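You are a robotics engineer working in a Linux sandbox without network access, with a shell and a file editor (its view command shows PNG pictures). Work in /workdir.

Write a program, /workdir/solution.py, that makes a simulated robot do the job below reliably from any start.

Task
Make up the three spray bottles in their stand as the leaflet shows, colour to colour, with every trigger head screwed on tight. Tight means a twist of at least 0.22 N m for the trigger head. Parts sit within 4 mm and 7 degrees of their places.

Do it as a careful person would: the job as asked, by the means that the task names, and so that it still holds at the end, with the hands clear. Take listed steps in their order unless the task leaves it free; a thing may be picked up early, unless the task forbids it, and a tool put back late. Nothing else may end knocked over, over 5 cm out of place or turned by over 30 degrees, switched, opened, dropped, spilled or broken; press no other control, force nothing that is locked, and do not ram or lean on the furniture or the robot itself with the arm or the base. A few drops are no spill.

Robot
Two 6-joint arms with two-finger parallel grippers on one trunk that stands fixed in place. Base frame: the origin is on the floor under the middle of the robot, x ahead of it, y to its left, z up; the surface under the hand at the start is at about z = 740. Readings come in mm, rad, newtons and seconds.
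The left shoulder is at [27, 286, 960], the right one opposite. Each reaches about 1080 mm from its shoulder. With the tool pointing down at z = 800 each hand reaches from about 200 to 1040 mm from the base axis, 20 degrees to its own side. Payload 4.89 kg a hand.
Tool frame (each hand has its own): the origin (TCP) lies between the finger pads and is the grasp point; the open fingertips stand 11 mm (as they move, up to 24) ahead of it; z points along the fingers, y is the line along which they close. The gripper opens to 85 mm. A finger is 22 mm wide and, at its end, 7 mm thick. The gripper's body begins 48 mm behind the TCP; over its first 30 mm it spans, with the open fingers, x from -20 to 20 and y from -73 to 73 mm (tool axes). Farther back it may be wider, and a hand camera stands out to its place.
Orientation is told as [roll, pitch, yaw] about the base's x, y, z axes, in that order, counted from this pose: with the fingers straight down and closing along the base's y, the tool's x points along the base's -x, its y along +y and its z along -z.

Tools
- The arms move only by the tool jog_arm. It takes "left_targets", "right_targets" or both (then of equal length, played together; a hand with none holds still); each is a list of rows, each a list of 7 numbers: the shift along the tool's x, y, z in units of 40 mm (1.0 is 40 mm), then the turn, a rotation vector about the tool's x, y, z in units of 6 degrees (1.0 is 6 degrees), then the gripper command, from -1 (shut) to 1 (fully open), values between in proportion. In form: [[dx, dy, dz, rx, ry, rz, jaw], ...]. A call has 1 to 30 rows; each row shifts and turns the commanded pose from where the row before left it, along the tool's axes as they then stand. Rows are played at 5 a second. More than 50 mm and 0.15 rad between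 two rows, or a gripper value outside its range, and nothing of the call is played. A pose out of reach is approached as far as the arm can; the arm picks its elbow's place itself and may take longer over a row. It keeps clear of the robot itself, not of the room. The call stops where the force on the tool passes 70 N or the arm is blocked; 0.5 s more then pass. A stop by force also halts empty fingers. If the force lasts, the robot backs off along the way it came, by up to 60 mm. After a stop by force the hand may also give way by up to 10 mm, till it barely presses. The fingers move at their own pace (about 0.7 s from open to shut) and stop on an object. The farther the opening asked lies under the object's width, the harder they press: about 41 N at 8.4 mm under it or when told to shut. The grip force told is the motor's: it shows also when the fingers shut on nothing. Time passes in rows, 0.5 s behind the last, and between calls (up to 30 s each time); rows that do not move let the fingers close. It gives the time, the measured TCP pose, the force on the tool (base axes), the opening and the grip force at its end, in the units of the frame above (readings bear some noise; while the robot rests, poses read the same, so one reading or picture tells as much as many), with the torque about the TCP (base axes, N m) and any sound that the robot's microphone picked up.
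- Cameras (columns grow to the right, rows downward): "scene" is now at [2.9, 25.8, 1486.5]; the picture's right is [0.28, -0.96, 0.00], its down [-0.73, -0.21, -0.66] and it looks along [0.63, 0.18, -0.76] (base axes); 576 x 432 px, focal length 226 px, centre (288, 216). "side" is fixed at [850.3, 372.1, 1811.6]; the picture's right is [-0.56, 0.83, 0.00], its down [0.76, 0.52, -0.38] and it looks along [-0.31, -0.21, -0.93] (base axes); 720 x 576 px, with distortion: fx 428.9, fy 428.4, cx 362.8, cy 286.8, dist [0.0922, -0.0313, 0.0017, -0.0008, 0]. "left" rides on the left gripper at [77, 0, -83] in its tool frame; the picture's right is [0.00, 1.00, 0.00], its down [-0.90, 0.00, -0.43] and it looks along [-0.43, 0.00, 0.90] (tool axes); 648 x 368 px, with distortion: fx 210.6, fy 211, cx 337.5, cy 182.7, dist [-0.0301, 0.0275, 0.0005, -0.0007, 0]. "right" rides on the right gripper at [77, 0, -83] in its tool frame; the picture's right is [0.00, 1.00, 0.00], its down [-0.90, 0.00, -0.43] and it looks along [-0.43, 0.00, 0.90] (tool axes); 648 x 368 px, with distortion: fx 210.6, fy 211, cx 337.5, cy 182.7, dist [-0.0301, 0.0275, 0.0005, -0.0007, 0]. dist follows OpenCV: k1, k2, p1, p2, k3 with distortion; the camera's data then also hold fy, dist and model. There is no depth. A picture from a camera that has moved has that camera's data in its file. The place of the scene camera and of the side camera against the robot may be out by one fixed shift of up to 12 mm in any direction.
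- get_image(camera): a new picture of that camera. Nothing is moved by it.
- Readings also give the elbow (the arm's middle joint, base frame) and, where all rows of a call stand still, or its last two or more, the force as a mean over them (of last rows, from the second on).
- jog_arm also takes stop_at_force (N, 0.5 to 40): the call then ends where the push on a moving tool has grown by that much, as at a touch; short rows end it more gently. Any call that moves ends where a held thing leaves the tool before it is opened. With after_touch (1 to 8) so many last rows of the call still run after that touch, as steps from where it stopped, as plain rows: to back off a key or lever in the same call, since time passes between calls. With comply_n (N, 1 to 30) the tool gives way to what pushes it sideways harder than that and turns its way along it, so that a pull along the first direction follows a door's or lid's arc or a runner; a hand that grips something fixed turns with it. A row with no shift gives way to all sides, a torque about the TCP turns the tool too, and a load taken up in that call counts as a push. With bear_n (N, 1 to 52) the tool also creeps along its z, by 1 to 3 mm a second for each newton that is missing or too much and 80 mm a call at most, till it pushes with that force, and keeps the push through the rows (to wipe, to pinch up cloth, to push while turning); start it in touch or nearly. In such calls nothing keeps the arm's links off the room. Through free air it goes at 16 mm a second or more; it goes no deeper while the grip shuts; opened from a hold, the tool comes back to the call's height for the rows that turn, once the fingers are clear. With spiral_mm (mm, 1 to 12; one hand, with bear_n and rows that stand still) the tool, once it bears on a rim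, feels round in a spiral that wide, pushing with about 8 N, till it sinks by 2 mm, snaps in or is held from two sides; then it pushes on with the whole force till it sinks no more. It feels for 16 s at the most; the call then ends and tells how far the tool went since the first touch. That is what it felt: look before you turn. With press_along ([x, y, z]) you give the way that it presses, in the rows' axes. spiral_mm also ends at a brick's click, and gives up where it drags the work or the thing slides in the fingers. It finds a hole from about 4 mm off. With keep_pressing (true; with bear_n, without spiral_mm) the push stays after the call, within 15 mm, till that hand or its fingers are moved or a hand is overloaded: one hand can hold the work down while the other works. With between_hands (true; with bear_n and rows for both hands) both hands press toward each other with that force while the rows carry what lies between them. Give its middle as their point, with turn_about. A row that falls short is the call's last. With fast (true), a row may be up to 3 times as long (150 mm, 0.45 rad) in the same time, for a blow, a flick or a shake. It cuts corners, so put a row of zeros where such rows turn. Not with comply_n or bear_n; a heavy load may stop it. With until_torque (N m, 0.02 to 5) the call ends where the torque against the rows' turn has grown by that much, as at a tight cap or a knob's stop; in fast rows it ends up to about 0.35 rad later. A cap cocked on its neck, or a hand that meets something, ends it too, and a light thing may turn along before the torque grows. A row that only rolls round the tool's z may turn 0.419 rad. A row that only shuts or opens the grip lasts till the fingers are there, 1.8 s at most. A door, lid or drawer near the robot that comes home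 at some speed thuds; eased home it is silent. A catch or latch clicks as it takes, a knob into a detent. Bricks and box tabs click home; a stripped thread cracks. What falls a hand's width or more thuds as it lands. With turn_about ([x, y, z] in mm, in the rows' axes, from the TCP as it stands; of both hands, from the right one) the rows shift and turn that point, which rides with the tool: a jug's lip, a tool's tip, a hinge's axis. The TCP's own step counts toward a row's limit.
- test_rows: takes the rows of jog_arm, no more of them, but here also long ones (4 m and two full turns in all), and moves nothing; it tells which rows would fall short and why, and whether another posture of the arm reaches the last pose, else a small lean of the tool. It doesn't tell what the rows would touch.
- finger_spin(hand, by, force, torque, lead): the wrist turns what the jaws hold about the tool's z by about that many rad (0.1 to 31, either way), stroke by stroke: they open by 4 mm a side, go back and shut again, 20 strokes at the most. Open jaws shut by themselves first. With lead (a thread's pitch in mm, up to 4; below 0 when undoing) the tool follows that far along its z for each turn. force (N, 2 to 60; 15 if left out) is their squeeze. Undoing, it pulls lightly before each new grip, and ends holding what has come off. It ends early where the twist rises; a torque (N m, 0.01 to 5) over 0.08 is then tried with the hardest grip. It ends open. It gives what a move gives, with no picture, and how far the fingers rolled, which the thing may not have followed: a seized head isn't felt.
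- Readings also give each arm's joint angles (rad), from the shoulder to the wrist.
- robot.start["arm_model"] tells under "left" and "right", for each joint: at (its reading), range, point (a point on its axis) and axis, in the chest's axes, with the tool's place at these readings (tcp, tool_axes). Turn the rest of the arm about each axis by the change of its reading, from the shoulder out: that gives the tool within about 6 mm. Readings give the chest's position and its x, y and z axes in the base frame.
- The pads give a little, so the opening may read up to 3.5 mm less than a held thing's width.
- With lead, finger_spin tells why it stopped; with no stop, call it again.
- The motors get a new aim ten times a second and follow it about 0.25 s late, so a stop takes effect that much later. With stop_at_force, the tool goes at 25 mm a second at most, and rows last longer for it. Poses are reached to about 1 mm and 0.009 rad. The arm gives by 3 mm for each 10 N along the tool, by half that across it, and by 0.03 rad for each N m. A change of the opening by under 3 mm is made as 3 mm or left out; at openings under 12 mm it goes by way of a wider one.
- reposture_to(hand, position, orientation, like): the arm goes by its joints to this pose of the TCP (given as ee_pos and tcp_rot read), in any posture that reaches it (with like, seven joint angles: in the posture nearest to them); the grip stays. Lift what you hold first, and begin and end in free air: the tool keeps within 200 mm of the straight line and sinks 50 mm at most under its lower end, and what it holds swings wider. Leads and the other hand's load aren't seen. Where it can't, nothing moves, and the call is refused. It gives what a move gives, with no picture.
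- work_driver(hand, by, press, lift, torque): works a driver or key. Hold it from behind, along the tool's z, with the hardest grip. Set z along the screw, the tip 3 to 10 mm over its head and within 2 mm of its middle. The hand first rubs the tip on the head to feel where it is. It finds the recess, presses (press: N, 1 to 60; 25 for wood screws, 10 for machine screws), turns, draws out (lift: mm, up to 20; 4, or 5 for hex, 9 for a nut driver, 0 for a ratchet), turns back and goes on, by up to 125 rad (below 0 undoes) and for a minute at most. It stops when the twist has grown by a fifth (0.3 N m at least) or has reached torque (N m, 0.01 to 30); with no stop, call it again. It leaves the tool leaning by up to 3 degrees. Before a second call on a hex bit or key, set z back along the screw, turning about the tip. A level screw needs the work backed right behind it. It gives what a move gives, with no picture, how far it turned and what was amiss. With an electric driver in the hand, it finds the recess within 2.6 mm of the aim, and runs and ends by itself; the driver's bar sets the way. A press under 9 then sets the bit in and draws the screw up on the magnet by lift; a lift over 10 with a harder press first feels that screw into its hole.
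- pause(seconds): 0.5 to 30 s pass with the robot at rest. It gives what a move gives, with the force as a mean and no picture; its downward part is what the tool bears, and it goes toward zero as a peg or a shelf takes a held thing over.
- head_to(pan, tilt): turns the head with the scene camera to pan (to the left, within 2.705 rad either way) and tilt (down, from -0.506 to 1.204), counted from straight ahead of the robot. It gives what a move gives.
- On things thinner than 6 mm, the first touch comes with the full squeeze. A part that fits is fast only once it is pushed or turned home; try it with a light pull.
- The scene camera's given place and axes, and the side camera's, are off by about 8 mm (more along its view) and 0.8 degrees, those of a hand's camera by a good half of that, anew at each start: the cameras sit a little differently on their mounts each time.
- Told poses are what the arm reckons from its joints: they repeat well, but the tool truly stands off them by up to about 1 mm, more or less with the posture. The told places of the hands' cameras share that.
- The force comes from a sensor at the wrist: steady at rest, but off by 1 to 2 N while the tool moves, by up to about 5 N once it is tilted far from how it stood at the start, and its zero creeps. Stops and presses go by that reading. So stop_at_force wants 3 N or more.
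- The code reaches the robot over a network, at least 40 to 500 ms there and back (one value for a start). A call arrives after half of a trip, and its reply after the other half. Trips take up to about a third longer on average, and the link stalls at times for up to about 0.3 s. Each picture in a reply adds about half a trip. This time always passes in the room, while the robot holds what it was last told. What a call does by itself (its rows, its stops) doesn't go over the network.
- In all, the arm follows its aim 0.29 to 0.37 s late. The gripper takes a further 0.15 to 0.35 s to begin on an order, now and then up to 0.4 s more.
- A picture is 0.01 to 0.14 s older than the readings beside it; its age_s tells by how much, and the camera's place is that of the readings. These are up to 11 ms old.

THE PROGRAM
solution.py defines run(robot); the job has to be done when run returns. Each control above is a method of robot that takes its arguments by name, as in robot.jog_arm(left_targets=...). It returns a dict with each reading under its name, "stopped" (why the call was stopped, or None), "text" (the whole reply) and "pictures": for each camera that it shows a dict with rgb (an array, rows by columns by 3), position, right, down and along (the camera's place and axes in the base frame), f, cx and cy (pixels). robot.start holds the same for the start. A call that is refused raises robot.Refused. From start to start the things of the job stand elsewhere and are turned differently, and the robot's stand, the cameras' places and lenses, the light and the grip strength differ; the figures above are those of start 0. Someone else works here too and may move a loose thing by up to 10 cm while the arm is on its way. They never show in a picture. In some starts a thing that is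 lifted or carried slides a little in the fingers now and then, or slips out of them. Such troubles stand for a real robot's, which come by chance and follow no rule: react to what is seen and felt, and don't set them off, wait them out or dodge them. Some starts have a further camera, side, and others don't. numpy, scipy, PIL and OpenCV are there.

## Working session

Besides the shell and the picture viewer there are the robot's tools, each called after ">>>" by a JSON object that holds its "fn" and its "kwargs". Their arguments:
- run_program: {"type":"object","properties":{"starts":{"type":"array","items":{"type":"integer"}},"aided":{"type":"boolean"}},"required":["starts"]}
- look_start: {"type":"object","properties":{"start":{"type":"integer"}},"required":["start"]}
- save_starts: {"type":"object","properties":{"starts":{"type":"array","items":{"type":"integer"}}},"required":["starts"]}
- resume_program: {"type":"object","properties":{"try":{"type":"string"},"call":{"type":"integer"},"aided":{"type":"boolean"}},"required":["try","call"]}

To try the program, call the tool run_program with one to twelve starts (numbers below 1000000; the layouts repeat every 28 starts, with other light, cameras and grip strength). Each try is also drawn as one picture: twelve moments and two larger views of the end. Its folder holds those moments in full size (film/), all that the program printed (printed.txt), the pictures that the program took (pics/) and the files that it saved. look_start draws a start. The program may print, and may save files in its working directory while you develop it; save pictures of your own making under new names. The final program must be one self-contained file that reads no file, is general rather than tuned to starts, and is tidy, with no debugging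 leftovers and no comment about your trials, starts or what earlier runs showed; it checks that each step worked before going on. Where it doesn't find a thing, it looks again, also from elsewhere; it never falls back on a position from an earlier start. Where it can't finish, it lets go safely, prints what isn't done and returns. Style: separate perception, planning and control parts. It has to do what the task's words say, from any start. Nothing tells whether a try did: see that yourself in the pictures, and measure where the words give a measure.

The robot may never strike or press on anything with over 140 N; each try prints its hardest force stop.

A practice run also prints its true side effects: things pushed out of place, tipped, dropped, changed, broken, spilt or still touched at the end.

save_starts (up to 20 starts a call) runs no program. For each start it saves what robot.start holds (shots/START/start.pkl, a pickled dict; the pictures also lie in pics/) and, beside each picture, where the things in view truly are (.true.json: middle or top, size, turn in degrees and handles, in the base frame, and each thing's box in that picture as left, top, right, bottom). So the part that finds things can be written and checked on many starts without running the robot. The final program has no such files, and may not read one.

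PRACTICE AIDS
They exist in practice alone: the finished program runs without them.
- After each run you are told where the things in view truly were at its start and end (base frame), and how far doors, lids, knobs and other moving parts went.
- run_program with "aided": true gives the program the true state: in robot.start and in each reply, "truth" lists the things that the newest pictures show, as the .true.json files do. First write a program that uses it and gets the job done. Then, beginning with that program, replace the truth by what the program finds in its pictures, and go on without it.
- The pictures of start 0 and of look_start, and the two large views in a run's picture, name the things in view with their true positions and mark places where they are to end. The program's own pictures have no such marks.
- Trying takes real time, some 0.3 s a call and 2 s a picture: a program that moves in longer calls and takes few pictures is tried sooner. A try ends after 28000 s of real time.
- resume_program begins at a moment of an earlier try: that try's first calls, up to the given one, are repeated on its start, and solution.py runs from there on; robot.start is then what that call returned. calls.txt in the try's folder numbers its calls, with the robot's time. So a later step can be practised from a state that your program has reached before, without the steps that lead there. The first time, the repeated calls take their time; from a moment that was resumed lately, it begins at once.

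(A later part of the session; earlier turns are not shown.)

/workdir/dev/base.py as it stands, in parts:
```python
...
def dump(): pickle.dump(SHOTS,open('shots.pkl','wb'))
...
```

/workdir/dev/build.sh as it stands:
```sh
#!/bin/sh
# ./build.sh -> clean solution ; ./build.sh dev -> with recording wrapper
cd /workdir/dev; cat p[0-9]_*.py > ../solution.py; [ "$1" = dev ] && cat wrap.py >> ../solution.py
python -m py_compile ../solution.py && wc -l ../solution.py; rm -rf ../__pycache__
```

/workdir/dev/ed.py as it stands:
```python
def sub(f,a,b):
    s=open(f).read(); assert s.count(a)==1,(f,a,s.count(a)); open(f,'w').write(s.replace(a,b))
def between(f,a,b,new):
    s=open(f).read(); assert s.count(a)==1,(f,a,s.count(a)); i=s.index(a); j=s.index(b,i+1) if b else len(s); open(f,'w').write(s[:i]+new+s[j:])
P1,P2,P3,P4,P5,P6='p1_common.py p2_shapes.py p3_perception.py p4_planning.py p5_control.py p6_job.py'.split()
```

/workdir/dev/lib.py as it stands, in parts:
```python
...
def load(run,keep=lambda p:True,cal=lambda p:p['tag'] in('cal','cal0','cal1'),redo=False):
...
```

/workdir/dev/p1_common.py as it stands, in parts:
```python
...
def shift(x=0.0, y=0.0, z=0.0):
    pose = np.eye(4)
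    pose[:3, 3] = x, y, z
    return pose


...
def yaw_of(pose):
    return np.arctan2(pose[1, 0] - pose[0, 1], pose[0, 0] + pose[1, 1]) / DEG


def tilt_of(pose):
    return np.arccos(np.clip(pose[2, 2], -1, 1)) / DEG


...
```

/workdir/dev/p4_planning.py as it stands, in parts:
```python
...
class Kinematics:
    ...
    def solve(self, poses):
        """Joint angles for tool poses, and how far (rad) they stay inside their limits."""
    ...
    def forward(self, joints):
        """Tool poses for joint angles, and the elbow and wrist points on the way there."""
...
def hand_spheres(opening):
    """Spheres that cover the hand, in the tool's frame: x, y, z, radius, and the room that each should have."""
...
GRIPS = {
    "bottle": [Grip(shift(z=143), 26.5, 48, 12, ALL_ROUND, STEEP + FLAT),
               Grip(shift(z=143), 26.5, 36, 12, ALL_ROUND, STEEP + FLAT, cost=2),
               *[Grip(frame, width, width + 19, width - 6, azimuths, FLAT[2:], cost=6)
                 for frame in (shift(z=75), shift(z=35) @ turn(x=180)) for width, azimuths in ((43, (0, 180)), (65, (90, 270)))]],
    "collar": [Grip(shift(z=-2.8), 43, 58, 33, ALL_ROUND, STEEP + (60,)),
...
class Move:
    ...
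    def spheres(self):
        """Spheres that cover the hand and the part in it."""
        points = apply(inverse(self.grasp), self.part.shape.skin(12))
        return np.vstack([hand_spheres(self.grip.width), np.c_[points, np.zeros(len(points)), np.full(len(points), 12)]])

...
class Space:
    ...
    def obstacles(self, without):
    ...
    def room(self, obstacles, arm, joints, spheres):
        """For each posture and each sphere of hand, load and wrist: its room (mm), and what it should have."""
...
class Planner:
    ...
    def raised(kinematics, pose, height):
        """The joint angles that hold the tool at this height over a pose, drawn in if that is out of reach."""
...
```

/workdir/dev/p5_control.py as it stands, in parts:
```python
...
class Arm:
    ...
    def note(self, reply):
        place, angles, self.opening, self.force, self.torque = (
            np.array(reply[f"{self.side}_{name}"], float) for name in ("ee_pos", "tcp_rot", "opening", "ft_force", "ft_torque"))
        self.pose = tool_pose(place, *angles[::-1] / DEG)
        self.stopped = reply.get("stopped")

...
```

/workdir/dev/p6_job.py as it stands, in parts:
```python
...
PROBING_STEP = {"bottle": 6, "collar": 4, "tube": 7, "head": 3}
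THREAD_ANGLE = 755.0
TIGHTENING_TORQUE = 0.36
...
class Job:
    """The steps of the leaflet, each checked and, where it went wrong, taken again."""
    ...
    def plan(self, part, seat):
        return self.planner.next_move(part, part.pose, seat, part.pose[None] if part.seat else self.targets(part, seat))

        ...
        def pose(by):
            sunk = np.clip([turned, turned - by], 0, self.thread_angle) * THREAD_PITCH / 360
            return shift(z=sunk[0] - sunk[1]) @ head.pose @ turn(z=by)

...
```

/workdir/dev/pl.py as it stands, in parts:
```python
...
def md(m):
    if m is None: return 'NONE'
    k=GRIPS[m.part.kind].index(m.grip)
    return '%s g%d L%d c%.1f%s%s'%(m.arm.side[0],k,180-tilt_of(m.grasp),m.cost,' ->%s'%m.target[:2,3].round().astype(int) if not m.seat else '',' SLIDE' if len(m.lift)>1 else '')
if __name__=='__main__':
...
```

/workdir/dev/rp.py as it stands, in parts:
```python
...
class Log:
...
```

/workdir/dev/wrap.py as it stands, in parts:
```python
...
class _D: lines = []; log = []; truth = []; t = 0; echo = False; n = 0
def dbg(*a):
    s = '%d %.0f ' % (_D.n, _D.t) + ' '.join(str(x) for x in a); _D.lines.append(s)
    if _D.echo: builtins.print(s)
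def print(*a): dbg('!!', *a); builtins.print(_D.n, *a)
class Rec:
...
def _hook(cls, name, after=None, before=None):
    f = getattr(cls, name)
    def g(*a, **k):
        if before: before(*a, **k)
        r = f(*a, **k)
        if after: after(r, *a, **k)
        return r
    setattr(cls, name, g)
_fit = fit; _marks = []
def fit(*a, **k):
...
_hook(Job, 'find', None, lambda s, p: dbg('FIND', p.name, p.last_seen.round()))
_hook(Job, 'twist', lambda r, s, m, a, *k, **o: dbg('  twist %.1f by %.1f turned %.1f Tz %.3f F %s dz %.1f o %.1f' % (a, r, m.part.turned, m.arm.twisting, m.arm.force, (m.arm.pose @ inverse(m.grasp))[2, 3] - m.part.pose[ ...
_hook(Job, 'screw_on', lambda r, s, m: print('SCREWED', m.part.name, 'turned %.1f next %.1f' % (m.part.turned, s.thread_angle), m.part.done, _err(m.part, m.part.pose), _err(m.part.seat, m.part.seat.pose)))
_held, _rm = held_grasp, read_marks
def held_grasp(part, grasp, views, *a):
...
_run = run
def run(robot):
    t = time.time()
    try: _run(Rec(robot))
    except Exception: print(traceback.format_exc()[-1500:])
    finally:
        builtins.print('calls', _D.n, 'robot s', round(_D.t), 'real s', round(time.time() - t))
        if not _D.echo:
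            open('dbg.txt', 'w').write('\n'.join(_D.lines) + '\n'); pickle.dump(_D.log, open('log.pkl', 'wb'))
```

```bash
cd /workdir/dev; cat > edit4.py <<'E'
from ed import *
W='wrap.py'
sub(W, "        if after: after(r, *a, **k)\n", "        try:\n            if after: after(r, *a, **k)\n        except Exception as e: dbg('hook failed', name, e)\n")
sub(W, "'  twist %.1f by %.1f turned %.1f Tz %.3f F %s dz %.1f o %.1f' % (a, r, m.part.turned,", "'  twist %.1f yaw %.1f turned %.1f Tz %.3f F %s dz %.1f o %.1f' % (a, yaw_of(m.part.pose), m.part.turned,")
sub(W, "_held, _rm = held_grasp", '''_hook(Job, 'set_on_anew', None, lambda s, m, a: dbg(' ANEW %.1f' % a))
def _checkpoint(s, part, seat):
    sc = s.scene; ix = lambda p: None if p is None else sc.parts.index(p)
    parts = [{k: (ix(v) if k == 'seat' else v) for k, v in vars(p).items() if k != 'shape'} for p in sc.parts]
    cams = {k: (a.camera.correction, a.camera.gain, a.camera.mount, a.asked) for k, a in s.arms.items()}
    pickle.dump((parts, sc.clutter.astype(np.float32), sc.spots, cams, s.planner.shunned, s.pockets, s.thread_angle, s.working and s.working.side), open('ck_%d.pkl' % _D.n, 'wb'))
    dbg('CK', part.name)
def _restore(s, f):
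    sc = s.scene; parts, c, sc.spots, cams, s.planner.shunned, s.pockets, s.thread_angle, w = pickle.load(open(f, 'rb')); sc.clutter = c.astype(float)
    for p, q in zip(sc.parts, parts): vars(p).update(q); p.seat = None if p.seat is None else sc.parts[p.seat]
    for k, a in s.arms.items(): a.camera.correction, a.camera.gain, a.camera.mount, a.asked = cams[k]
    s.working = s.arms.get(w)
_hook(Job, 'advance', None, _checkpoint)
_held, _rm = held_grasp''')
sub(W, "    try: _run(Rec(robot))\n    except Exception: print(traceback.format_exc()[-1500:])", '''    if robot.start.get('t', 1) > 0.5:
        name, n = open('/workdir/dev/resume.txt').read().split(); d = '/workdir/runs/' + name; _D.n = int(n)
        log = pickle.load(open(d + '/log.pkl', 'rb')); robot.start = log[0][2]
        now = [e[2] for e in log[1:] if not isinstance(e[2], str)][:_D.n]; now = next(r for r in now[::-1] if 'left_ee_pos' in r)
        def again(s):
            _restore(s, '%s/ck_%s.pkl' % (d, n))
            for a in s.arms.values(): a.note(now)
        Job.survey, Job.read_stand = again, lambda s: None
    try: _run(Rec(robot))
    except Exception: print(''.join(l[:130] + '\\n' for l in traceback.format_exc().split('\\n') if '~' not in l and '^' not in l)[-700:])''')
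E
python edit4.py; ./build.sh dev
```

```text
1964 ../solution.py
```

>>> {"fn": "run_program", "kwargs": {"starts": [0,2,1,8], "aided": true}}

```text
start 0: the program ran to its end; ended at 1804 s after 1028 calls; force stops 0; side effects: none; picture: runs/023_start0/film.png
truly, at the start (base frame, mm): bottle stand middle [604.0, 227.0, 763.0], turned -91.0 degrees; washroom refill bottle middle [535.0, 555.0, 834.0], turned -90.0 degrees; warning collar middle [428.0, 620.0, 751.0], turned 154.0 degrees; dip tube middle [475.0, -194.0, 835.0], turned -90.0 degrees; glass refill bottle middle [796.0, 571.0, 826.0], turned 160.0 degrees; warning collar middle [369.0, 234.0, 745.0], turned -174.0 degrees; dip tube middle [571.0, -194.0, 835.0], turned -90.0 degrees; counter refill bottle middle [446.0, 251.0, 826.0], turned 86.0 degrees; warning collar middle [355.0, 353.0, 745.0], turned 157.0 degrees; dip tube middle [666.0, -195.0, 835.0], turned -90.0 degrees; trigger head middle [646.0, -136.0, 765.0], turned -99.0 degrees; trigger head middle [439.0, 121.0, 757.0], turned 55.0 degrees; trigger head middle [541.0, -97.0, 782.0], turned 125.0 degrees; cistern block box middle [660.0, -285.0, 781.0], turned -86.0 degrees; spray leaflet middle [849.0, 214.0, 873.0], turned -92.0 degrees; cistern block box middle [750.0, -280.0, 781.0], turned -96.0 degrees
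truly, at the end (base frame, mm): bottle stand middle [604.0, 227.0, 763.0], turned -91.0 degrees; washroom refill bottle middle [605.0, 341.0, 839.0], turned -90.0 degrees; warning collar middle [605.0, 342.0, 899.0], turned 133.0 degrees; dip tube middle [601.0, 111.0, 854.0], turned -73.0 degrees; glass refill bottle middle [605.0, 226.0, 839.0], turned 89.0 degrees; warning collar middle [603.0, 111.0, 899.0], turned 150.0 degrees; dip tube middle [605.0, 227.0, 854.0], turned -56.0 degrees; counter refill bottle middle [601.0, 111.0, 839.0], turned 88.0 degrees; warning collar middle [605.0, 227.0, 899.0], turned 120.0 degrees; dip tube middle [606.0, 342.0, 854.0], turned -42.0 degrees; trigger head middle [589.0, 342.0, 940.0], turned -92.0 degrees; trigger head middle [588.0, 227.0, 940.0], turned -91.0 degrees; trigger head middle [585.0, 112.0, 940.0], turned -92.0 degrees; bleach ticket middle [586.0, 822.0, 771.0], turned -90.0 degrees
truly, parts that move: yellow display tray left front ear turns from 90 (shut) to 0 (open) degrees: 0 at the start, 0 to 0 on the way, 0 at the end; yellow display tray left inner wall turns from 90 (shut) to 0 (open) degrees: 0 at the start, 0 to 0 on the way, 0 at the end; yellow display tray right front ear turns from 90 (shut) to 0 (open) degrees: 0 at the start, 0 to 0 on the way, 0 at the end; yellow display tray front wall turns from 90 (shut) to 0 (open) degrees: 0 at the start, 0 to 0 on the way, 0 at the end
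489 SCREWED green head turned 739.3 next 739.3 False [587.1 107.5 939.9] y-79 t0 err [ 2.1 -0.5 -0.1] (y-79 t0) [602.3 109.4 839.1] y91 t0 err [ 0.3 -2.6  0.1] (y87 t0)
612 green head: it doesn't run down its thread; trying again
741 SCREWED green head turned 739.7 next 739.7 True [586.  110.4 940.4] y-92 t0 err [ 1.  -1.6  0.4] (y-92 t0) [602.3 109.4 839.1] y91 t0 err [ 1.3 -1.6  0.1] (y88 t0)
880 SCREWED red head turned 740.0 next 740.0 True [591.1 340.7 939.6] y-92 t0 err [ 2.1 -1.3 -0.4] (y-92 t0) [606.3 342.2 838.9] y91 t0 err [ 1.3  0.2 -0.1] (y-90 t0)
890 blue head: no way there; trying again
1026 SCREWED blue head turned 739.4 next 739.4 True [587.8 225.9 940.5] y-92 t0 err [-0.2 -1.1  0.5] (y-91 t0) [609.3 227.8 839. ] y-92 t0 err [ 4.3  1.8 -0. ] (y89 t0)
1028 All three bottles are made up.
calls 1028 robot s 1804 real s 2273

start 2: the program ran to its end; ended at 1708 s after 950 calls; force stops 0; side effects: none; picture: runs/023_start2/film.png
truly, at the start (base frame, mm): bottle stand middle [448.0, 60.0, 763.0], turned -92.0 degrees; washroom refill bottle middle [435.0, 405.0, 834.0], turned -90.0 degrees; warning collar middle [255.0, 171.0, 745.0], turned 74.0 degrees; dip tube middle [322.0, -315.0, 835.0], turned -86.0 degrees; glass refill bottle middle [564.0, 263.0, 834.0], turned -89.0 degrees; warning collar middle [331.0, 135.0, 745.0], turned 170.0 degrees; dip tube middle [417.0, -307.0, 835.0], turned -86.0 degrees; counter refill bottle middle [390.0, 633.0, 762.0], turned -162.0 degrees; warning collar middle [332.0, 201.0, 745.0], turned 168.0 degrees; dip tube middle [511.0, -300.0, 835.0], turned -86.0 degrees; trigger head middle [583.0, -337.0, 762.0], turned -83.0 degrees; trigger head middle [240.0, -249.0, 760.0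], turned -176.0 degrees; trigger head middle [451.0, -223.0, 782.0], turned 3.0 degrees; cistern block box middle [560.0, -435.0, 781.0], turned -86.0 degrees; trigger board middle [412.0, -248.0, 764.0], turned -86.0 degrees; spray leaflet middle [746.0, 49.0, 873.0], turned -102.0 degrees
truly, at the end (base frame, mm): bottle stand middle [448.0, 60.0, 763.0], turned -92.0 degrees; washroom refill bottle middle [450.0, 175.0, 839.0], turned -93.0 degrees; warning collar middle [448.0, 60.0, 899.0], turned 46.0 degrees; dip tube middle [451.0, 175.0, 854.0], turned -31.0 degrees; glass refill bottle middle [447.0, 61.0, 839.0], turned -88.0 degrees; warning collar middle [444.0, -54.0, 899.0], turned 147.0 degrees; dip tube middle [444.0, -54.0, 854.0], turned -72.0 degrees; counter refill bottle middle [444.0, -54.0, 839.0], turned 87.0 degrees; warning collar middle [451.0, 175.0, 899.0], turned 177.0 degrees; dip tube middle [447.0, 60.0, 854.0], turned -57.0 degrees; trigger head middle [434.0, 175.0, 940.0], turned -92.0 degrees; trigger head middle [431.0, 61.0, 940.0], turned -92.0 degrees; trigger head middle [428.0, -55.0, 940.0], turned -86.0 degrees; bathroom cleaner ticket middle [486.0, 768.0, 771.0], turned -90.0 degrees; bleach ticket middle [486.0, 672.0, 771.0], turned -90.0 degrees; small bathroom cleaner bottle middle [616.0, 778.0, 829.0], turned 96.0 degrees
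truly, parts that move: yellow display tray left front ear turns from 90 (shut) to 0 (open) degrees: 0 at the start, 0 to 0 on the way, 0 at the end; yellow display tray front wall turns from 90 (shut) to 0 (open) degrees: 0 at the start, 0 to 0 on the way, 0 at the end; yellow display tray left inner wall turns from 90 (shut) to 0 (open) degrees: 0 at the start, 0 to 0 on the way, 0 at the end
303 collar: it has been moved; trying again
559 SCREWED green head turned 749.4 next 749.4 True [430.3 -54.  940. ] y-87 t0 err [ 2.3  1.  -0. ] (y-87 t0) [444.8 -54.  839.2] y93 t0 err [ 0.8 -0.   0.2] (y87 t0)
672 SCREWED blue head turned 739.1 next 739.1 False [433.1  58.4 940. ] y-85 t0 err [ 1.1 -0.6  0. ] (y-85 t0) [448.3  58.3 839.6] y91 t0 err [-0.7 -1.7  0.6] (y-93 t0)
796 SCREWED blue head turned 743.4 next 743.4 True [432.9  61.6 939.6] y-93 t0 err [ 1.9  0.6 -0.4] (y-92 t0) [448.3  58.3 839.6] y91 t0 err [ 1.3 -2.7  0.6] (y-88 t0)
827 red head: it slipped out of the fingers; trying again
948 SCREWED red head turned 739.9 next 739.9 True [435.9 175.6 939.9] y-92 t0 err [ 1.9  0.6 -0.1] (y-92 t0) [451.5 174.1 839.5] y91 t0 err [ 1.5 -0.9  0.5] (y-93 t0)
950 All three bottles are made up.
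calls 950 robot s 1708 real s 2029

start 1: the program ran to its end; ended at 1723 s after 933 calls; force stops 0; side effects: none; picture: runs/023_start1/film.png
truly, at the start (base frame, mm): bottle stand middle [522.0, 159.0, 763.0], turned -89.0 degrees; washroom refill bottle middle [485.0, 505.0, 834.0], turned -90.0 degrees; warning collar middle [523.0, 582.0, 745.0], turned 128.0 degrees; dip tube middle [357.0, -233.0, 835.0], turned -86.0 degrees; glass refill bottle middle [417.0, 205.0, 826.0], turned 141.0 degrees; warning collar middle [439.0, 600.0, 745.0], turned -95.0 degrees; dip tube middle [452.0, -226.0, 835.0], turned -86.0 degrees; counter refill bottle middle [386.0, 285.0, 826.0], turned 7.0 degrees; warning collar middle [643.0, 554.0, 751.0], turned -137.0 degrees; dip tube middle [546.0, -220.0, 835.0], turned -86.0 degrees; trigger head middle [638.0, -134.0, 757.0], turned 89.0 degrees; trigger head middle [330.0, 57.0, 757.0], turned -140.0 degrees; trigger head middle [445.0, -120.0, 782.0], turned -176.0 degrees; cistern block box middle [610.0, -335.0, 781.0], turned -86.0 degrees; cistern block box middle [700.0, -330.0, 781.0], turned -96.0 degrees; yellow display tray left inner wall middle [655.0, -431.0, 741.0], turned to 0.0 degrees (shut 90.0, open 0.0)
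truly, at the end (base frame, mm): bottle stand middle [522.0, 159.0, 763.0], turned -89.0 degrees; washroom refill bottle middle [520.0, 274.0, 839.0], turned -86.0 degrees; warning collar middle [521.0, 273.0, 899.0], turned 100.0 degrees; dip tube middle [524.0, 45.0, 854.0], turned -43.0 degrees; glass refill bottle middle [523.0, 159.0, 839.0], turned 90.0 degrees; warning collar middle [523.0, 159.0, 899.0], turned -150.0 degrees; dip tube middle [523.0, 159.0, 854.0], turned -56.0 degrees; counter refill bottle middle [525.0, 45.0, 839.0], turned -90.0 degrees; warning collar middle [524.0, 45.0, 899.0], turned 157.0 degrees; dip tube middle [520.0, 274.0, 854.0], turned -50.0 degrees; trigger head middle [504.0, 274.0, 940.0], turned -92.0 degrees; trigger head middle [507.0, 158.0, 940.0], turned -86.0 degrees; trigger head middle [508.0, 45.0, 940.0], turned -89.0 degrees; bleach ticket middle [536.0, 772.0, 771.0], turned -90.0 degrees; bathroom cleaner ticket middle [536.0, 868.0, 771.0], turned -90.0 degrees; toilet cleaner ticket middle [584.0, 772.0, 771.0], turned -90.0 degrees
truly, parts that move: yellow display tray left inner wall turns from 90 (shut) to 0 (open) degrees: 0 at the start, 0 to 0 on the way, 0 at the end; yellow display tray left front ear turns from 90 (shut) to 0 (open) degrees: 0 at the start, 0 to 0 on the way, 0 at the end; yellow display tray front wall turns from 90 (shut) to 0 (open) degrees: 0 at the start, 0 to 0 on the way, 0 at the end
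493 SCREWED green head turned 740.0 next 740.0 False [510.2  39.1 939.6] y-74 t0 err [ 1.2  0.1 -0.4] (y-73 t0) [526.6  42.9 838.5] y-87 t0 err [ 2.6 -1.1 -0.5] (y-90 t0)
612 SCREWED green head turned 740.2 next 740.2 True [507.7  44.2 938.5] y-89 t0 err [-0.3 -0.8 -1.5] (y-89 t0) [526.6  42.9 838.5] y-87 t0 err [ 1.6 -2.1 -0.5] (y-90 t0)
720 SCREWED red head turned 744.4 next 744.4 True [505.3 273.9 938.9] y-92 t0 err [ 1.3 -0.1 -1.1] (y-92 t0) [521.4 274.7 839.1] y93 t0 err [1.4 0.7 0.1] (y-86 t0)
808 blue head: it doesn't run down its thread; trying again
931 SCREWED blue head turned 740.3 next 740.3 True [506.8 159.1 938.5] y-86 t0 err [-0.2  1.1 -1.5] (y-86 t0) [522.9 160.4 838.6] y92 t0 err [-0.1  1.4 -0.4] (y90 t0)
933 All three bottles are made up.
calls 933 robot s 1723 real s 2106

start 8: the program ran to its end; ended at 1799 s after 886 calls; force stops 0; side effects: none; picture: runs/023_start8/film.png
truly, at the start (base frame, mm): bottle stand middle [549.0, 249.0, 763.0], turned -93.0 degrees; washroom refill bottle middle [458.0, 542.0, 834.0], turned -180.0 degrees; warning collar middle [714.0, 613.0, 745.0], turned -135.0 degrees; dip tube middle [390.0, -100.0, 835.0], turned -90.0 degrees; glass refill bottle middle [587.0, 787.0, 765.0], turned 162.0 degrees; warning collar middle [430.0, 324.0, 745.0], turned 147.0 degrees; dip tube middle [485.0, -100.0, 835.0], turned -90.0 degrees; counter refill bottle middle [326.0, 426.0, 826.0], turned 10.0 degrees; warning collar middle [338.0, 321.0, 745.0], turned 86.0 degrees; dip tube middle [580.0, -100.0, 835.0], turned -90.0 degrees; trigger head middle [429.0, -152.0, 762.0], turned -93.0 degrees; trigger head middle [326.0, 128.0, 757.0], turned 159.0 degrees; trigger head middle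 [511.0, -53.0, 765.0], turned -29.0 degrees; cistern block box middle [610.0, -235.0, 781.0], turned -86.0 degrees; cistern block box middle [700.0, -230.0, 781.0], turned -96.0 degrees; trigger board middle [485.0, -40.0, 764.0], turned -90.0 degrees
truly, at the end (base frame, mm): bottle stand middle [549.0, 249.0, 763.0], turned -93.0 degrees; washroom refill bottle middle [554.0, 364.0, 839.0], turned 88.0 degrees; warning collar middle [549.0, 248.0, 899.0], turned -162.0 degrees; dip tube middle [554.0, 365.0, 854.0], turned -34.0 degrees; glass refill bottle middle [550.0, 249.0, 839.0], turned 89.0 degrees; warning collar middle [555.0, 364.0, 899.0], turned 145.0 degrees; dip tube middle [549.0, 249.0, 854.0], turned -63.0 degrees; counter refill bottle middle [543.0, 134.0, 839.0], turned -92.0 degrees; warning collar middle [543.0, 135.0, 899.0], turned 58.0 degrees; dip tube middle [544.0, 134.0, 854.0], turned -64.0 degrees; trigger head middle [538.0, 365.0, 940.0], turned -93.0 degrees; trigger head middle [534.0, 249.0, 940.0], turned -93.0 degrees; trigger head middle [527.0, 135.0, 940.0], turned -94.0 degrees; bleach ticket middle [536.0, 872.0, 771.0], turned -90.0 degrees; cistern block box middle [560.0, -825.0, 781.0], turned -87.0 degrees; toilet cleaner ticket middle [580.0, 873.0, 771.0], turned -90.0 degrees
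truly, parts that move: yellow display tray left front ear turns from 90 (shut) to 0 (open) degrees: 0 at the start, 0 to 0 on the way, 0 at the end; yellow display tray left inner wall turns from 90 (shut) to 0 (open) degrees: 0 at the start, 0 to 0 on the way, 0 at the end; yellow display tray left wall top turns from 90 (shut) to 0 (open) degrees: 0 at the start, 0 to 0 on the way, 0 at the end; yellow display tray right front ear turns from 90 (shut) to 0 (open) degrees: 0 at the start, 0 to 0 on the way, 0 at the end
557 SCREWED red head turned 739.4 next 739.4 False [540.6 361.1 938. ] y-81 t0 err [ 1.6 -0.9 -2. ] (y-81 t0) [557.3 362.7 837.8] y-94 t0 err [ 2.3 -1.3 -1.2] (y86 t0)
681 SCREWED red head turned 740.0 next 740.0 True [539.4 364.9 937.9] y-93 t0 err [ 1.4 -0.1 -2.1] (y-93 t0) [557.3 362.7 837.8] y-94 t0 err [ 3.3 -1.3 -1.2] (y88 t0)
784 SCREWED blue head turned 740.2 next 740.2 True [533.6 248.6 937.7] y-93 t1 err [-0.4 -0.4 -2.3] (y-93 t0) [550.7 249.1 839.9] y88 t0 err [0.7 0.1 0.9] (y89 t0)
883 SCREWED green head turned 739.6 next 739.6 True [527.1 133.9 937.9] y-94 t0 err [ 0.1 -1.1 -2.1] (y-94 t0) [543.4 133.8 840.2] y-96 t0 err [ 0.4 -0.2  1.2] (y-92 t0)
886 All three bottles are made up.
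calls 886 robot s 1799 real s 2024
```

```bash
cd /workdir/dev; sed -i 's/^THREAD_ANGLE = 755.0/THREAD_ANGLE = 740.0/' p6_job.py; mkdir -p bak; cat p[1-6]_*.py > bak/v023.py; cd ../runs; awk '$1>=500 && $1<=650' 023_start0/dbg.txt | grep -vE "still|twist 1.2.*Tz -?0.0" | cut -c1-150; echo; awk '$1>=745 && $1<=850' 023_start1/dbg.txt | grep -vE "still|twist 1.2.*Tz -?0.0" | cut -c1-150
```

```text
510 816   twist 30.0 yaw -49.4 turned 709.6 Tz -0.030 F [ 2.2 -0.6 -0.4] dz -0.3 o 28.1
511 820   twist 110.6 yaw 61.2 turned 599.0 Tz -0.050 F [ 3.8  1.3 -0.6] dz -0.1 o 28.1
516 839   twist 180.2 yaw -118.7 turned 418.9 Tz -0.030 F [2.2 1.1 0. ] dz 0.6 o 28.1
521 859   twist 179.5 yaw 60.9 turned 239.3 Tz -0.040 F [ 2.8  1.4 -0.6] dz 0.4 o 28.1
526 878   twist 180.5 yaw -118.3 turned 58.5 Tz -0.040 F [ 2.5  0.8 -1.1] dz 1.0 o 28.1
531 894   twist 43.5 yaw -74.9 turned 15.1 Tz -0.030 F [2.1 0.2 0.8] dz -0.3 o 28.1
569 931  ANEW -52.0
571 934   twist -26.0 yaw -55.1 turned -374.0 Tz 0.010 F [ 0.5  0.5 -0.3] dz 0.7 o 28.1
572 936   twist -26.0 yaw -81.2 turned -373.9 Tz 0.010 F [ 0.3 -0.1 -0.2] dz -0.6 o 28.1
573 938   jog l 5 {'stop_at_force': 4} [601.1, 110.1, 970.9] yaw 8.9 F [0.9, 0.7, 0.7] Tz 0.02 o 28.1 stopped in row 5 (left hand): the force on the t
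578 942   twist 1.2 yaw -75.9 turned -5.3 Tz -0.240 F [ 3.3  0.2 -1.1] dz 0.0 o 28.1
579 943   twist 1.2 yaw -75.3 turned -5.8 Tz -0.540 F [ 2.8  0.2 -0.3] dz 0.0 o 28.1
580 949   twist -200.5 yaw 85.7 turned 198.9 Tz 0.030 F [4.1 0.7 0.6] dz -0.1 o 28.1
585 969   twist -181.8 yaw -96.6 turned 381.3 Tz 0.030 F [3.  1.2 2.3] dz -0.2 o 28.1
590 988   twist -179.1 yaw 84.1 turned 560.5 Tz 0.030 F [3.5 1.  2.6] dz 0.1 o 28.1
595 1008   twist -158.8 yaw -74.5 turned 719.2 Tz 0.020 F [2.9 0.8 0.9] dz 0.3 o 28.1
596 1008   twist -2.5 yaw -77.0 turned 721.7 Tz 0.040 F [3.  2.4 1. ] dz 0.0 o 28.1
597 1010   twist -2.5 yaw -79.6 turned 724.3 Tz 0.020 F [4.  2.1 1.4] dz 0.0 o 28.1
598 1010   twist -2.5 yaw -81.7 turned 726.4 Tz 0.020 F [3.5 2.6 1. ] dz -0.0 o 28.1
599 1011   twist -2.5 yaw -84.3 turned 729.0 Tz 0.030 F [3.9 2.9 1.7] dz -0.0 o 28.1
600 1012   twist -2.5 yaw -86.8 turned 731.5 Tz 0.040 F [3.9 2.8 1.1] dz 0.1 o 28.1
601 1013   twist -2.5 yaw -89.3 turned 733.9 Tz 0.040 F [4.1 3.  1.3] dz 0.2 o 28.1
606 1029   twist -2.5 yaw -91.3 turned 736.0 Tz 0.120 F [-0.6  1.5  5.8] dz 1.2 o 28.1
607 1030   twist -1.0 yaw -92.3 turned 737.0 Tz 0.070 F [-0.6  2.1  7.1] dz 1.1 o 28.1
608 1031   twist -2.5 yaw -94.6 turned 739.3 Tz 0.090 F [-1.2  2.3 10.5] dz 1.0 o 28.1
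609 1032   twist -2.5 yaw -97.3 turned 741.9 Tz 0.120 F [1.5 1.1 6.8] dz 0.8 o 28.1
610 1033   twist -1.0 yaw -98.2 turned 742.9 Tz 0.100 F [ 1.6  1.4 10.9] dz 0.7 o 28.1
611 1034   twist -1.0 yaw -99.3 turned 743.9 Tz 0.100 F [ 3.   2.1 10.6] dz 0.8 o 28.1
612 1035   twist -1.0 yaw -100.3 turned 745.0 Tz 0.140 F [ 2.   3.1 17. ] dz 0.6 o 28.1
612 1035 !! green head: it doesn't run down its thread; trying again
615 1039 CK green head
623 1044 close green head True 0.71 0.68 [586.5 113.4 941.2] y-100 t0 err [ 0.5 -0.6  1.2] (y-100 t0)
623 1044 PICK green head left g0 L0 cost 0.0 -> green bottle 
635 1066   twist 30.0 yaw -70.0 turned 715.0 Tz -0.040 F [-0.6  0.7  2.9] dz 0.9 o 28.1
636 1070   twist 30.0 yaw -40.0 turned 685.0 Tz -0.050 F [0.2 0.1 5.4] dz 0.9 o 28.1
637 1073   twist 101.3 yaw 61.1 turned 583.9 Tz -0.060 F [ 2.2 -0.5  7.3] dz 0.9 o 28.1
643 1094   twist 180.3 yaw -118.6 turned 403.6 Tz -0.040 F [1.5 1.  0.3] dz 0.2 o 28.1
648 1113   twist 179.8 yaw 61.0 turned 223.9 Tz -0.030 F [ 1.3  1.5 -0.1] dz 0.9 o 28.1

749 1324  held 0.51 0.58 (13 fits) d [-0.4  0.4  0.2] [-0.   0.  -0.4] [522.9 175.7 985.2] y177 t0 err [-1.1 -1.3 -1.8] (y176 t0)
749 1324  seat blue bottle True  [522.9 160.4 838.6] y92 t0 err [ 0.9  0.4 -0.4] (y92 t0)
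751 1330  put o 34.8 rel target [ 0.5 -0.3 -1.6]
754 1332  sits True 0.58 [523.6 175.6 945.6] y176 t0 err [-0.4 -0.4 -0.4] (y176 t0)
754 1332 CK blue head
765 1350 close blue head True 0.74 0.71 [525.  176.1 945.9] y175 t0 err [ 1.   0.1 -0.1] (y176 t0)
765 1350 PICK blue head left g0 L0 cost 0.0 -> blue bottle 
781 1374   twist 1.2 yaw -179.1 turned -5.7 Tz -0.190 F [-1.7  0.1  6.1] dz 0.4 o 28.0
782 1375   twist 1.2 yaw -178.3 turned -6.5 Tz -0.420 F [-1.7  0.3  8.7] dz 0.4 o 28.0
782 1375  ANEW 104.8
784 1378   twist 52.4 yaw -126.2 turned -452.1 Tz -0.020 F [-0.1 -0.9  0.1] dz -0.8 o 28.0
785 1380   twist 52.4 yaw -73.9 turned -452.3 Tz -0.010 F [-0.3 -0.2  0.4] dz 0.0 o 28.0
786 1382   jog l 5 {'stop_at_force': 4} [523.0, 160.1, 972.0] yaw 16.0 F [-0.4, -0.8, 1.1] Tz 0.01 o 28.0 stopped in row 5 (left hand): the force on t
787 1384   twist 1.2 yaw -72.7 turned -1.2 Tz -0.110 F [-2.5 -0.5  3.1] dz 0.6 o 28.0
788 1385   twist 1.2 yaw -71.8 turned -2.1 Tz -0.270 F [-3.1 -1.2  3.8] dz 0.6 o 28.0
789 1391   twist -201.4 yaw 87.6 turned 200.5 Tz 0.020 F [-2.  -2.8  5.3] dz 0.1 o 28.0
794 1411   twist -181.1 yaw -93.7 turned 381.9 Tz 0.020 F [-1.4 -1.2  3.7] dz -0.2 o 28.0
799 1431   twist -179.2 yaw 87.0 turned 561.2 Tz 0.010 F [-2.2 -2.   4.2] dz 0.6 o 28.0
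804 1451   twist -163.2 yaw -76.4 turned 724.5 Tz 0.020 F [-1.2 -2.   6. ] dz 0.8 o 28.0
805 1452   twist -2.5 yaw -79.1 turned 727.2 Tz 0.020 F [-1.9 -2.2  8.2] dz 0.9 o 28.0
806 1453   twist -2.5 yaw -81.3 turned 729.5 Tz 0.030 F [-2.4 -2.5 10.6] dz 0.9 o 28.0
807 1454   twist -2.5 yaw -83.9 turned 732.1 Tz 0.020 F [-3.4 -2.7 13.3] dz 0.9 o 28.0
808 1455   twist -2.5 yaw -86.2 turned 734.3 Tz 0.030 F [-2.6 -2.4 15.4] dz 0.7 o 28.0
808 1455 !! blue head: it doesn't run down its thread; trying again
811 1459 CK blue head
819 1466 close blue head True 0.68 0.66 [506.7 158.7 939. ] y-85 t0 err [ 0.7 -0.3 -1. ] (y-86 t0)
819 1466 PICK blue head left g0 L0 cost 0.0 -> blue bottle 
831 1492   twist 30.0 yaw -56.1 turned 704.5 Tz -0.040 F [1.2 0.3 0.9] dz -0.7 o 28.0
832 1496   twist 119.8 yaw 63.7 turned 584.8 Tz -0.030 F [ 0.9 -0.2  0.2] dz 0.3 o 28.0
837 1516   twist 180.1 yaw -116.2 turned 404.7 Tz -0.050 F [ 0.7 -2.4  0. ] dz 0.5 o 28.0
842 1536   twist 180.1 yaw 63.7 turned 224.8 Tz -0.040 F [ 0.4 -1.   0.6] dz -0.2 o 28.0
847 1555   twist 180.3 yaw -116.2 turned 44.7 Tz -0.040 F [ 1.8 -0.3  0.6] dz 0.4 o 28.0
```

View /workdir/runs/023_start8/film.png

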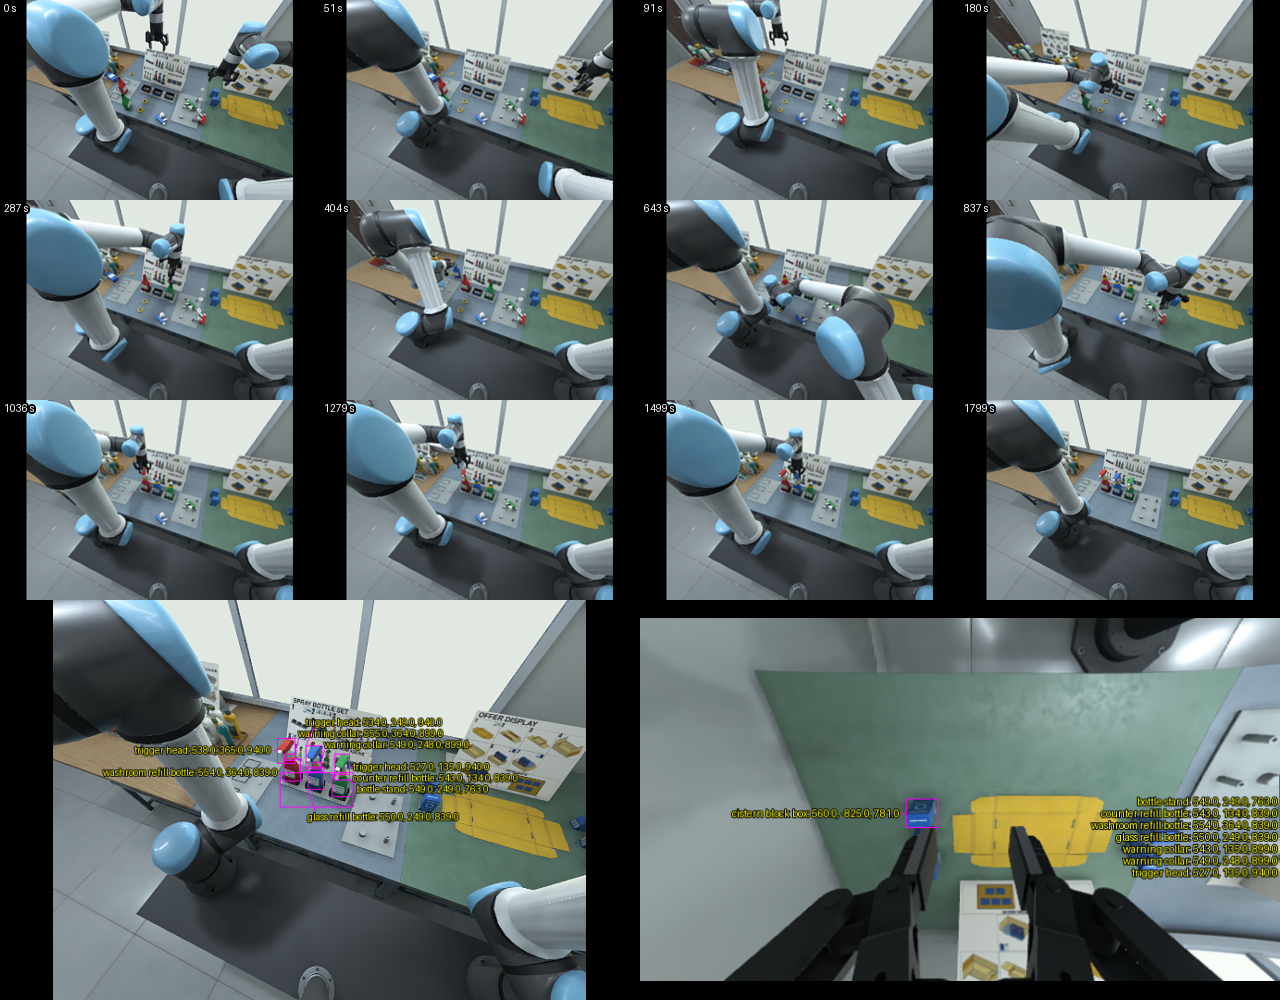

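```bash
cd /workdir/runs; awk '$1>=480 && $1<=560' 023_start2/dbg.txt | grep -vE "still|twist 1.2.*Tz -?0.0" | cut -c1-130; echo; awk '$1>=700 && $1<=720' 023_start1/dbg.txt | grep -vE "still|twist 1.2.*Tz -?0.0" | cut -c1-130;  echo; awk '$1>=796 && $1<=845' 023_start2/dbg.txt | cut -c1-180; awk '$1>=880 && $1<=892' 023_start0/dbg.txt | cut -c1-180
```

```text
497 821  held 0.25 0.36 (13 fits) d [0.1 0.4 0. ] [ 0.  -0.   0.6] [429.1 -59.  986. ] y-71 t0 err [ 1.1  1.  -1. ] (y-71 t0)
497 821  seat green bottle True 0.51 [444.8 -54.  839.2] y93 t0 err [0.8 1.  0.2] (y89 t0)
499 827  put o 27.9 rel target [ 0.5  0.  -1.4]
502 830  sits True 0.52 [430.5 -59.8 946.3] y-67 t0 err [0.5 1.2 0.3] (y-67 t0)
502 830 CK green head
510 836 close green head True 0.70 0.68 [431.1 -59.6 946.7] y-67 t0 err [1.1 1.4 0.7] (y-67 t0)
510 836 PICK green head left g0 L0 cost 0.0 -> green bottle 
525 858   twist 1.2 yaw -62.1 turned -4.8 Tz -0.130 F [-1.6 -0.4  7.1] dz 1.0 o 27.9
526 859   twist 1.2 yaw -61.2 turned -5.7 Tz -0.280 F [-1.8 -1.1  9. ] dz 1.0 o 27.9
527 866   twist -230.0 yaw 69.6 turned 229.3 Tz 0.050 F [-2.1 -0.7 14. ] dz 0.5 o 27.9
533 888   twist -186.2 yaw -116.5 turned 415.3 Tz 0.010 F [0.7 0.  0.4] dz -0.4 o 27.9
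538 908   twist -180.3 yaw 63.3 turned 595.5 Tz 0.030 F [ 0.  -2.2  0.4] dz -0.7 o 27.9
543 927   twist -139.5 yaw -76.0 turned 734.8 Tz 0.120 F [ 0.3 -0.6  3.2] dz 0.2 o 27.9
544 928   twist -1.0 yaw -77.0 turned 735.8 Tz 0.090 F [ 0.3 -1.   3.8] dz 0.2 o 27.9
545 929   twist -2.5 yaw -79.4 turned 738.2 Tz 0.140 F [ 1.3 -1.6  2.9] dz -0.1 o 27.9
546 930   twist -1.0 yaw -80.5 turned 739.3 Tz 0.090 F [ 1.3 -2.9  2. ] dz 0.2 o 27.9
547 931   twist -2.5 yaw -82.9 turned 741.7 Tz 0.130 F [ 0.4 -3.   8.7] dz 0.1 o 27.9
548 932   twist -1.0 yaw -84.0 turned 742.8 Tz 0.140 F [-0.5 -2.1  5.7] dz 0.2 o 27.9
549 933   twist -1.0 yaw -84.9 turned 743.7 Tz 0.110 F [ 0.8 -3.2  2.7] dz 0.0 o 27.9
550 934   twist -1.0 yaw -85.9 turned 744.7 Tz 0.100 F [ 2.1 -2.9  0.7] dz -0.1 o 27.9
551 935   twist -1.0 yaw -87.1 turned 745.9 Tz 0.170 F [ 0.3 -1.2  5. ] dz -0.2 o 27.9
552 936   twist -1.0 yaw -87.8 turned 746.6 Tz 0.220 F [ 0.8 -1.8  5. ] dz -0.1 o 27.9
553 937   twist -1.0 yaw -89.0 turned 747.8 Tz 0.240 F [ 0.4 -2.1  4.5] dz -0.1 o 27.9
554 938   twist -1.0 yaw -89.7 turned 748.5 Tz 0.270 F [ 0.9 -2.4  3.2] dz -0.0 o 27.9
555 940   twist -1.0 yaw -90.6 turned 749.4 Tz 0.440 F [ 0.  -2.1  4.3] dz -0.1 o 27.9
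556 941   twist 4.5 yaw -87.0 turned 745.8 Tz 0.000 F [ 0.8 -3.6 -0.2] dz 0.0 o 27.9
559 944  sits True 0.80 [430.3 -54.  940. ] y-87 t0 err [ 2.3  1.  -0. ] (y-87 t0)
559 944 !! SCREWED green head turned 749.4 next 749.4 True [430.3 -54.  940. ] y-87 t0 err [ 2.3  1.  -0. ] (y-87 t0) [444.8 -54. 
559 944 CK blue head

704 1258   twist -2.5 yaw -79.2 turned 723.0 Tz 0.040 F [ 0.1 -1.1  0.2] dz -0.1 o 28.0
705 1258   twist -2.5 yaw -81.5 turned 725.3 Tz 0.030 F [ 1.4 -0.9  0.5] dz 0.0 o 28.0
706 1260   twist -2.5 yaw -83.9 turned 727.7 Tz 0.030 F [ 1.2 -0.9  0.8] dz 0.0 o 28.0
707 1261   twist -2.5 yaw -86.5 turned 730.3 Tz 0.040 F [1.9 0.4 0.7] dz 0.3 o 28.0
708 1262   twist -2.5 yaw -89.0 turned 732.8 Tz 0.040 F [ 2.3 -0.7  2.6] dz -0.2 o 28.0
709 1263   twist -2.5 yaw -91.3 turned 735.1 Tz 0.140 F [2.4 0.  0.6] dz 0.2 o 28.0
710 1264   twist -1.0 yaw -92.3 turned 736.1 Tz 0.110 F [3.1 0.3 0.1] dz 0.1 o 28.0
711 1265   twist -1.0 yaw -93.4 turned 737.2 Tz 0.090 F [3.2 1.3 2.4] dz 0.1 o 28.0
712 1266   twist -2.5 yaw -95.9 turned 739.7 Tz 0.110 F [2.2 0.3 1.7] dz 0.1 o 28.0
713 1267   twist -1.0 yaw -96.9 turned 740.7 Tz 0.080 F [1.9 0.3 3.1] dz -0.1 o 28.0
714 1268   twist -2.5 yaw -99.2 turned 743.0 Tz 0.150 F [ 0.9 -0.7  3.7] dz -0.4 o 28.0
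715 1269   twist -1.0 yaw -99.9 turned 743.7 Tz 0.300 F [ 0.3 -0.5  0.9] dz -0.3 o 28.0
716 1270   twist -1.0 yaw -100.6 turned 744.4 Tz 0.480 F [-0.2 -0.7  0.4] dz -0.3 o 28.0
717 1272   twist 9.5 yaw -92.0 turned 735.8 Tz -0.020 F [-0.5  0.   0.1] dz -0.3 o 28.0
720 1275  sits True 0.56 [505.3 273.9 938.9] y-92 t0 err [ 1.3 -0.1 -1.1] (y-92 t0)
720 1275 !! SCREWED red head turned 744.4 next 744.4 True [505.3 273.9 938.9] y-92 t0 err [ 1.3 -0.1 -1.1] (y-92 t0) [521.4 274.7 
720 1275 CK blue head

796 1422  sits True 0.58 [432.9  61.6 939.6] y-93 t0 err [ 1.9  0.6 -0.4] (y-92 t0)
796 1422 !! SCREWED blue head turned 743.4 next 743.4 True [432.9  61.6 939.6] y-93 t0 err [ 1.9  0.6 -0.4] (y-92 t0) [448.3  58.3 839.6] y91 t0 err [ 1.3 -2.7  0.6] (y-88 t0)
796 1422 CK red head
804 1431 close red head True 0.68 [ 583.1 -334.8  763.1] y95 t104 err [0.1 1.2 1.1] (y-83 t105)
808 1442 test_rows right hand would fall short: row 30 (row 30: the arm would meet the robot's body; short by 6.0 mm and 0.0 rad; no clear posture reaches the last pose from here; 
811 1443 PICK red head left g2 L103 cost 6.3 -> red bottle 
817 1455  still True 0.66 0.67 [ 583.  -334.7  763.4] y95 t105 err [-0.   1.3  1.4] (y-83 t105)
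820 1462  still True 0.66 0.66 [ 582.8 -334.8  763.5] y96 t105 err [-0.2  1.2  1.5] (y-83 t105)
823 1467  still True 0.57 0.62 [ 582.7 -334.9  763.5] y96 t105 err [-0.3  1.1  1.5] (y-83 t105)
825 1472   jog l 1 {'stop_at_force': 20} [565.7, -315.6, 826.3] yaw 96.7 F [0.2, 0.2, -0.4] Tz 0.0 o 22.1 stopped in row 1 (left hand): the held thing left the tool;  
827 1474 !! red head: it slipped out of the fingers; trying again
827 1474 FIND red head [ 583. -334.  804.]
835 1480 take_in missing [] 47860
842 1488 CK red head
880 1536  sits True 0.61 [591.1 340.7 939.6] y-92 t0 err [ 2.1 -1.3 -0.4] (y-92 t0)
880 1536 !! SCREWED red head turned 740.0 next 740.0 True [591.1 340.7 939.6] y-92 t0 err [ 2.1 -1.3 -0.4] (y-92 t0) [606.3 342.2 838.9] y91 t0 err [ 1.3  0.2 -0.1] (y-90 t0)
880 1536 CK blue head
889 1547 close blue head True 0.59 [439.5 118.5 757.7] y-127 t94 err [ 0.5 -2.5  0.7] (y55 t94)
890 1547 PICK blue head left g2 L62 cost 3.6 -> blue bottle 
890 1547 !! blue head: no way there; trying again
890 1547 CK blue head
```

```bash
cd /workdir/dev; cat > ck.py <<'E'
from rp import *
class FakeRobot:
    def __init__(s,start): s.start=start; s.Refused=RuntimeError
def job_at(run,n):
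    L=Log(run); j=Job(FakeRobot(L.start)); sc=j.scene
    parts,c,sc.spots,cams,j.planner.shunned,j.pockets,*_,w=pickle.load(open(f'{L.dir}/ck_{n}.pkl','rb')); sc.clutter=c.astype(float)
    for p,q in zip(sc.parts,parts): vars(p).update(q); p.seat=None if p.seat is None else sc.parts[p.seat]
    now=next(e[2] for e in L.calls[n-1::-1] if 'left_ee_pos' in e[2])
    for k,a in j.arms.items(): a.camera.correction,a.camera.gain,a.camera.mount,a.asked=cams[k]; a.note(now)
    j.working=j.arms.get(w); return j,L
def md(m):
    if m is None: return 'NONE'
    return '%s g%d L%d c%.1f%s%s'%(m.arm.side[0],GRIPS[m.part.kind].index(m.grip),180-tilt_of(m.grasp),m.cost,' ->%s'%m.target[:2,3].round().astype(int) if not m.seat else '',' SLIDE' if len(m.lift)>1 else '')
def why(j,arm,start,goal,spheres,carried=None):
    P=j.planner; obstacles,K=P.space.obstacles(carried),arm.kinematics; lowest=min(start[2,3],goal[2,3])
    print('start',start[:3,3],K.solve(start),'goal',goal[:3,3],K.solve(goal))
    for height in lowest+np.array([0,80,170,280,400]):
        keys=[K.solve(start)[0],P.raised(K,start,height),P.raised(K,goal,height),K.solve(goal)[0]]
        seg=[np.linspace(a,b,int((np.abs(b-a)/(1,1,1,2,2,4)).max()/0.012)+2) for a,b in zip(keys,keys[1:])]; joints=np.vstack(seg)
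        poses=K.forward(joints)[0]; room=P.space.room(obstacles,arm,joints,spheres)[0]
        way=np.r_[0,np.cumsum(np.linalg.norm(np.diff(poses[:,:3,3],axis=0),axis=1))][:,None]
        wanted=np.minimum(np.minimum(room[0]+0.2*way,room[-1]+0.2*(way[-1]-way)),29); m=room-np.minimum(wanted,4)+2.5; i,k=np.unravel_index(m.argmin(),m.shape)
        print(' h %.0f'%height,[len(s) for s in seg],'worst %.1f at %d'%(m.min(),i),poses[i,:3,3],'sphere',spheres[k] if k<len(spheres) else 'wrist%d'%(k-len(spheres)),'room %.1f'%room[i,k])
E
cat > q2.py <<'E'
from ck import *
j,L=job_at('023_start0',890); j.planner.shunned.pop(); p=j.scene.heads['blue']; m=j.plan(p,j.scene.bottles['blue']); print(md(m))
why(j,m.arm,m.arm.pose,p.pose@m.grasp@shift(z=-80),hand_spheres(85))
E
OMP_NUM_THREADS=1 python q2.py
```

```text
l g2 L61 c3.6
start [463.9  67.2 858. ] (array([-0.65,  0.49,  1.72,  1.87,  1.16,  0.85]), array(0.86)) goal [470.11 136.81 838.66] (array([-0.09,  0.33,  2.08,  2.11,  2.05, -0.96]), array(0.73))
 h 839 [2, 48, 2] worst -13.9 at 30 [455.98 119.67 825.  ] sphere [   0.    0. -155.   44.   20.] room -12.4
 h 919 [8, 48, 13] worst -12.5 at 54 [468.82 135.85 917.01] sphere [  0.   -61.25 -60.52  16.    12.  ] room -11.0
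 h 1009 [18, 48, 22] worst -13.1 at 76 [479.4  135.97 924.94] sphere [  0.   -64.5  -37.04  13.    10.  ] room -11.6
 h 1119 [37, 48, 39] worst -16.1 at 111 [491.44 134.89 919.9 ] sphere [  0.   -61.25 -60.52  16.    12.  ] room -14.6
 h 1239 [68, 48, 66] worst -16.7 at 168 [501.97 133.94 907.72] sphere [  0.   -61.25 -60.52  16.    12.  ] room -15.2
```

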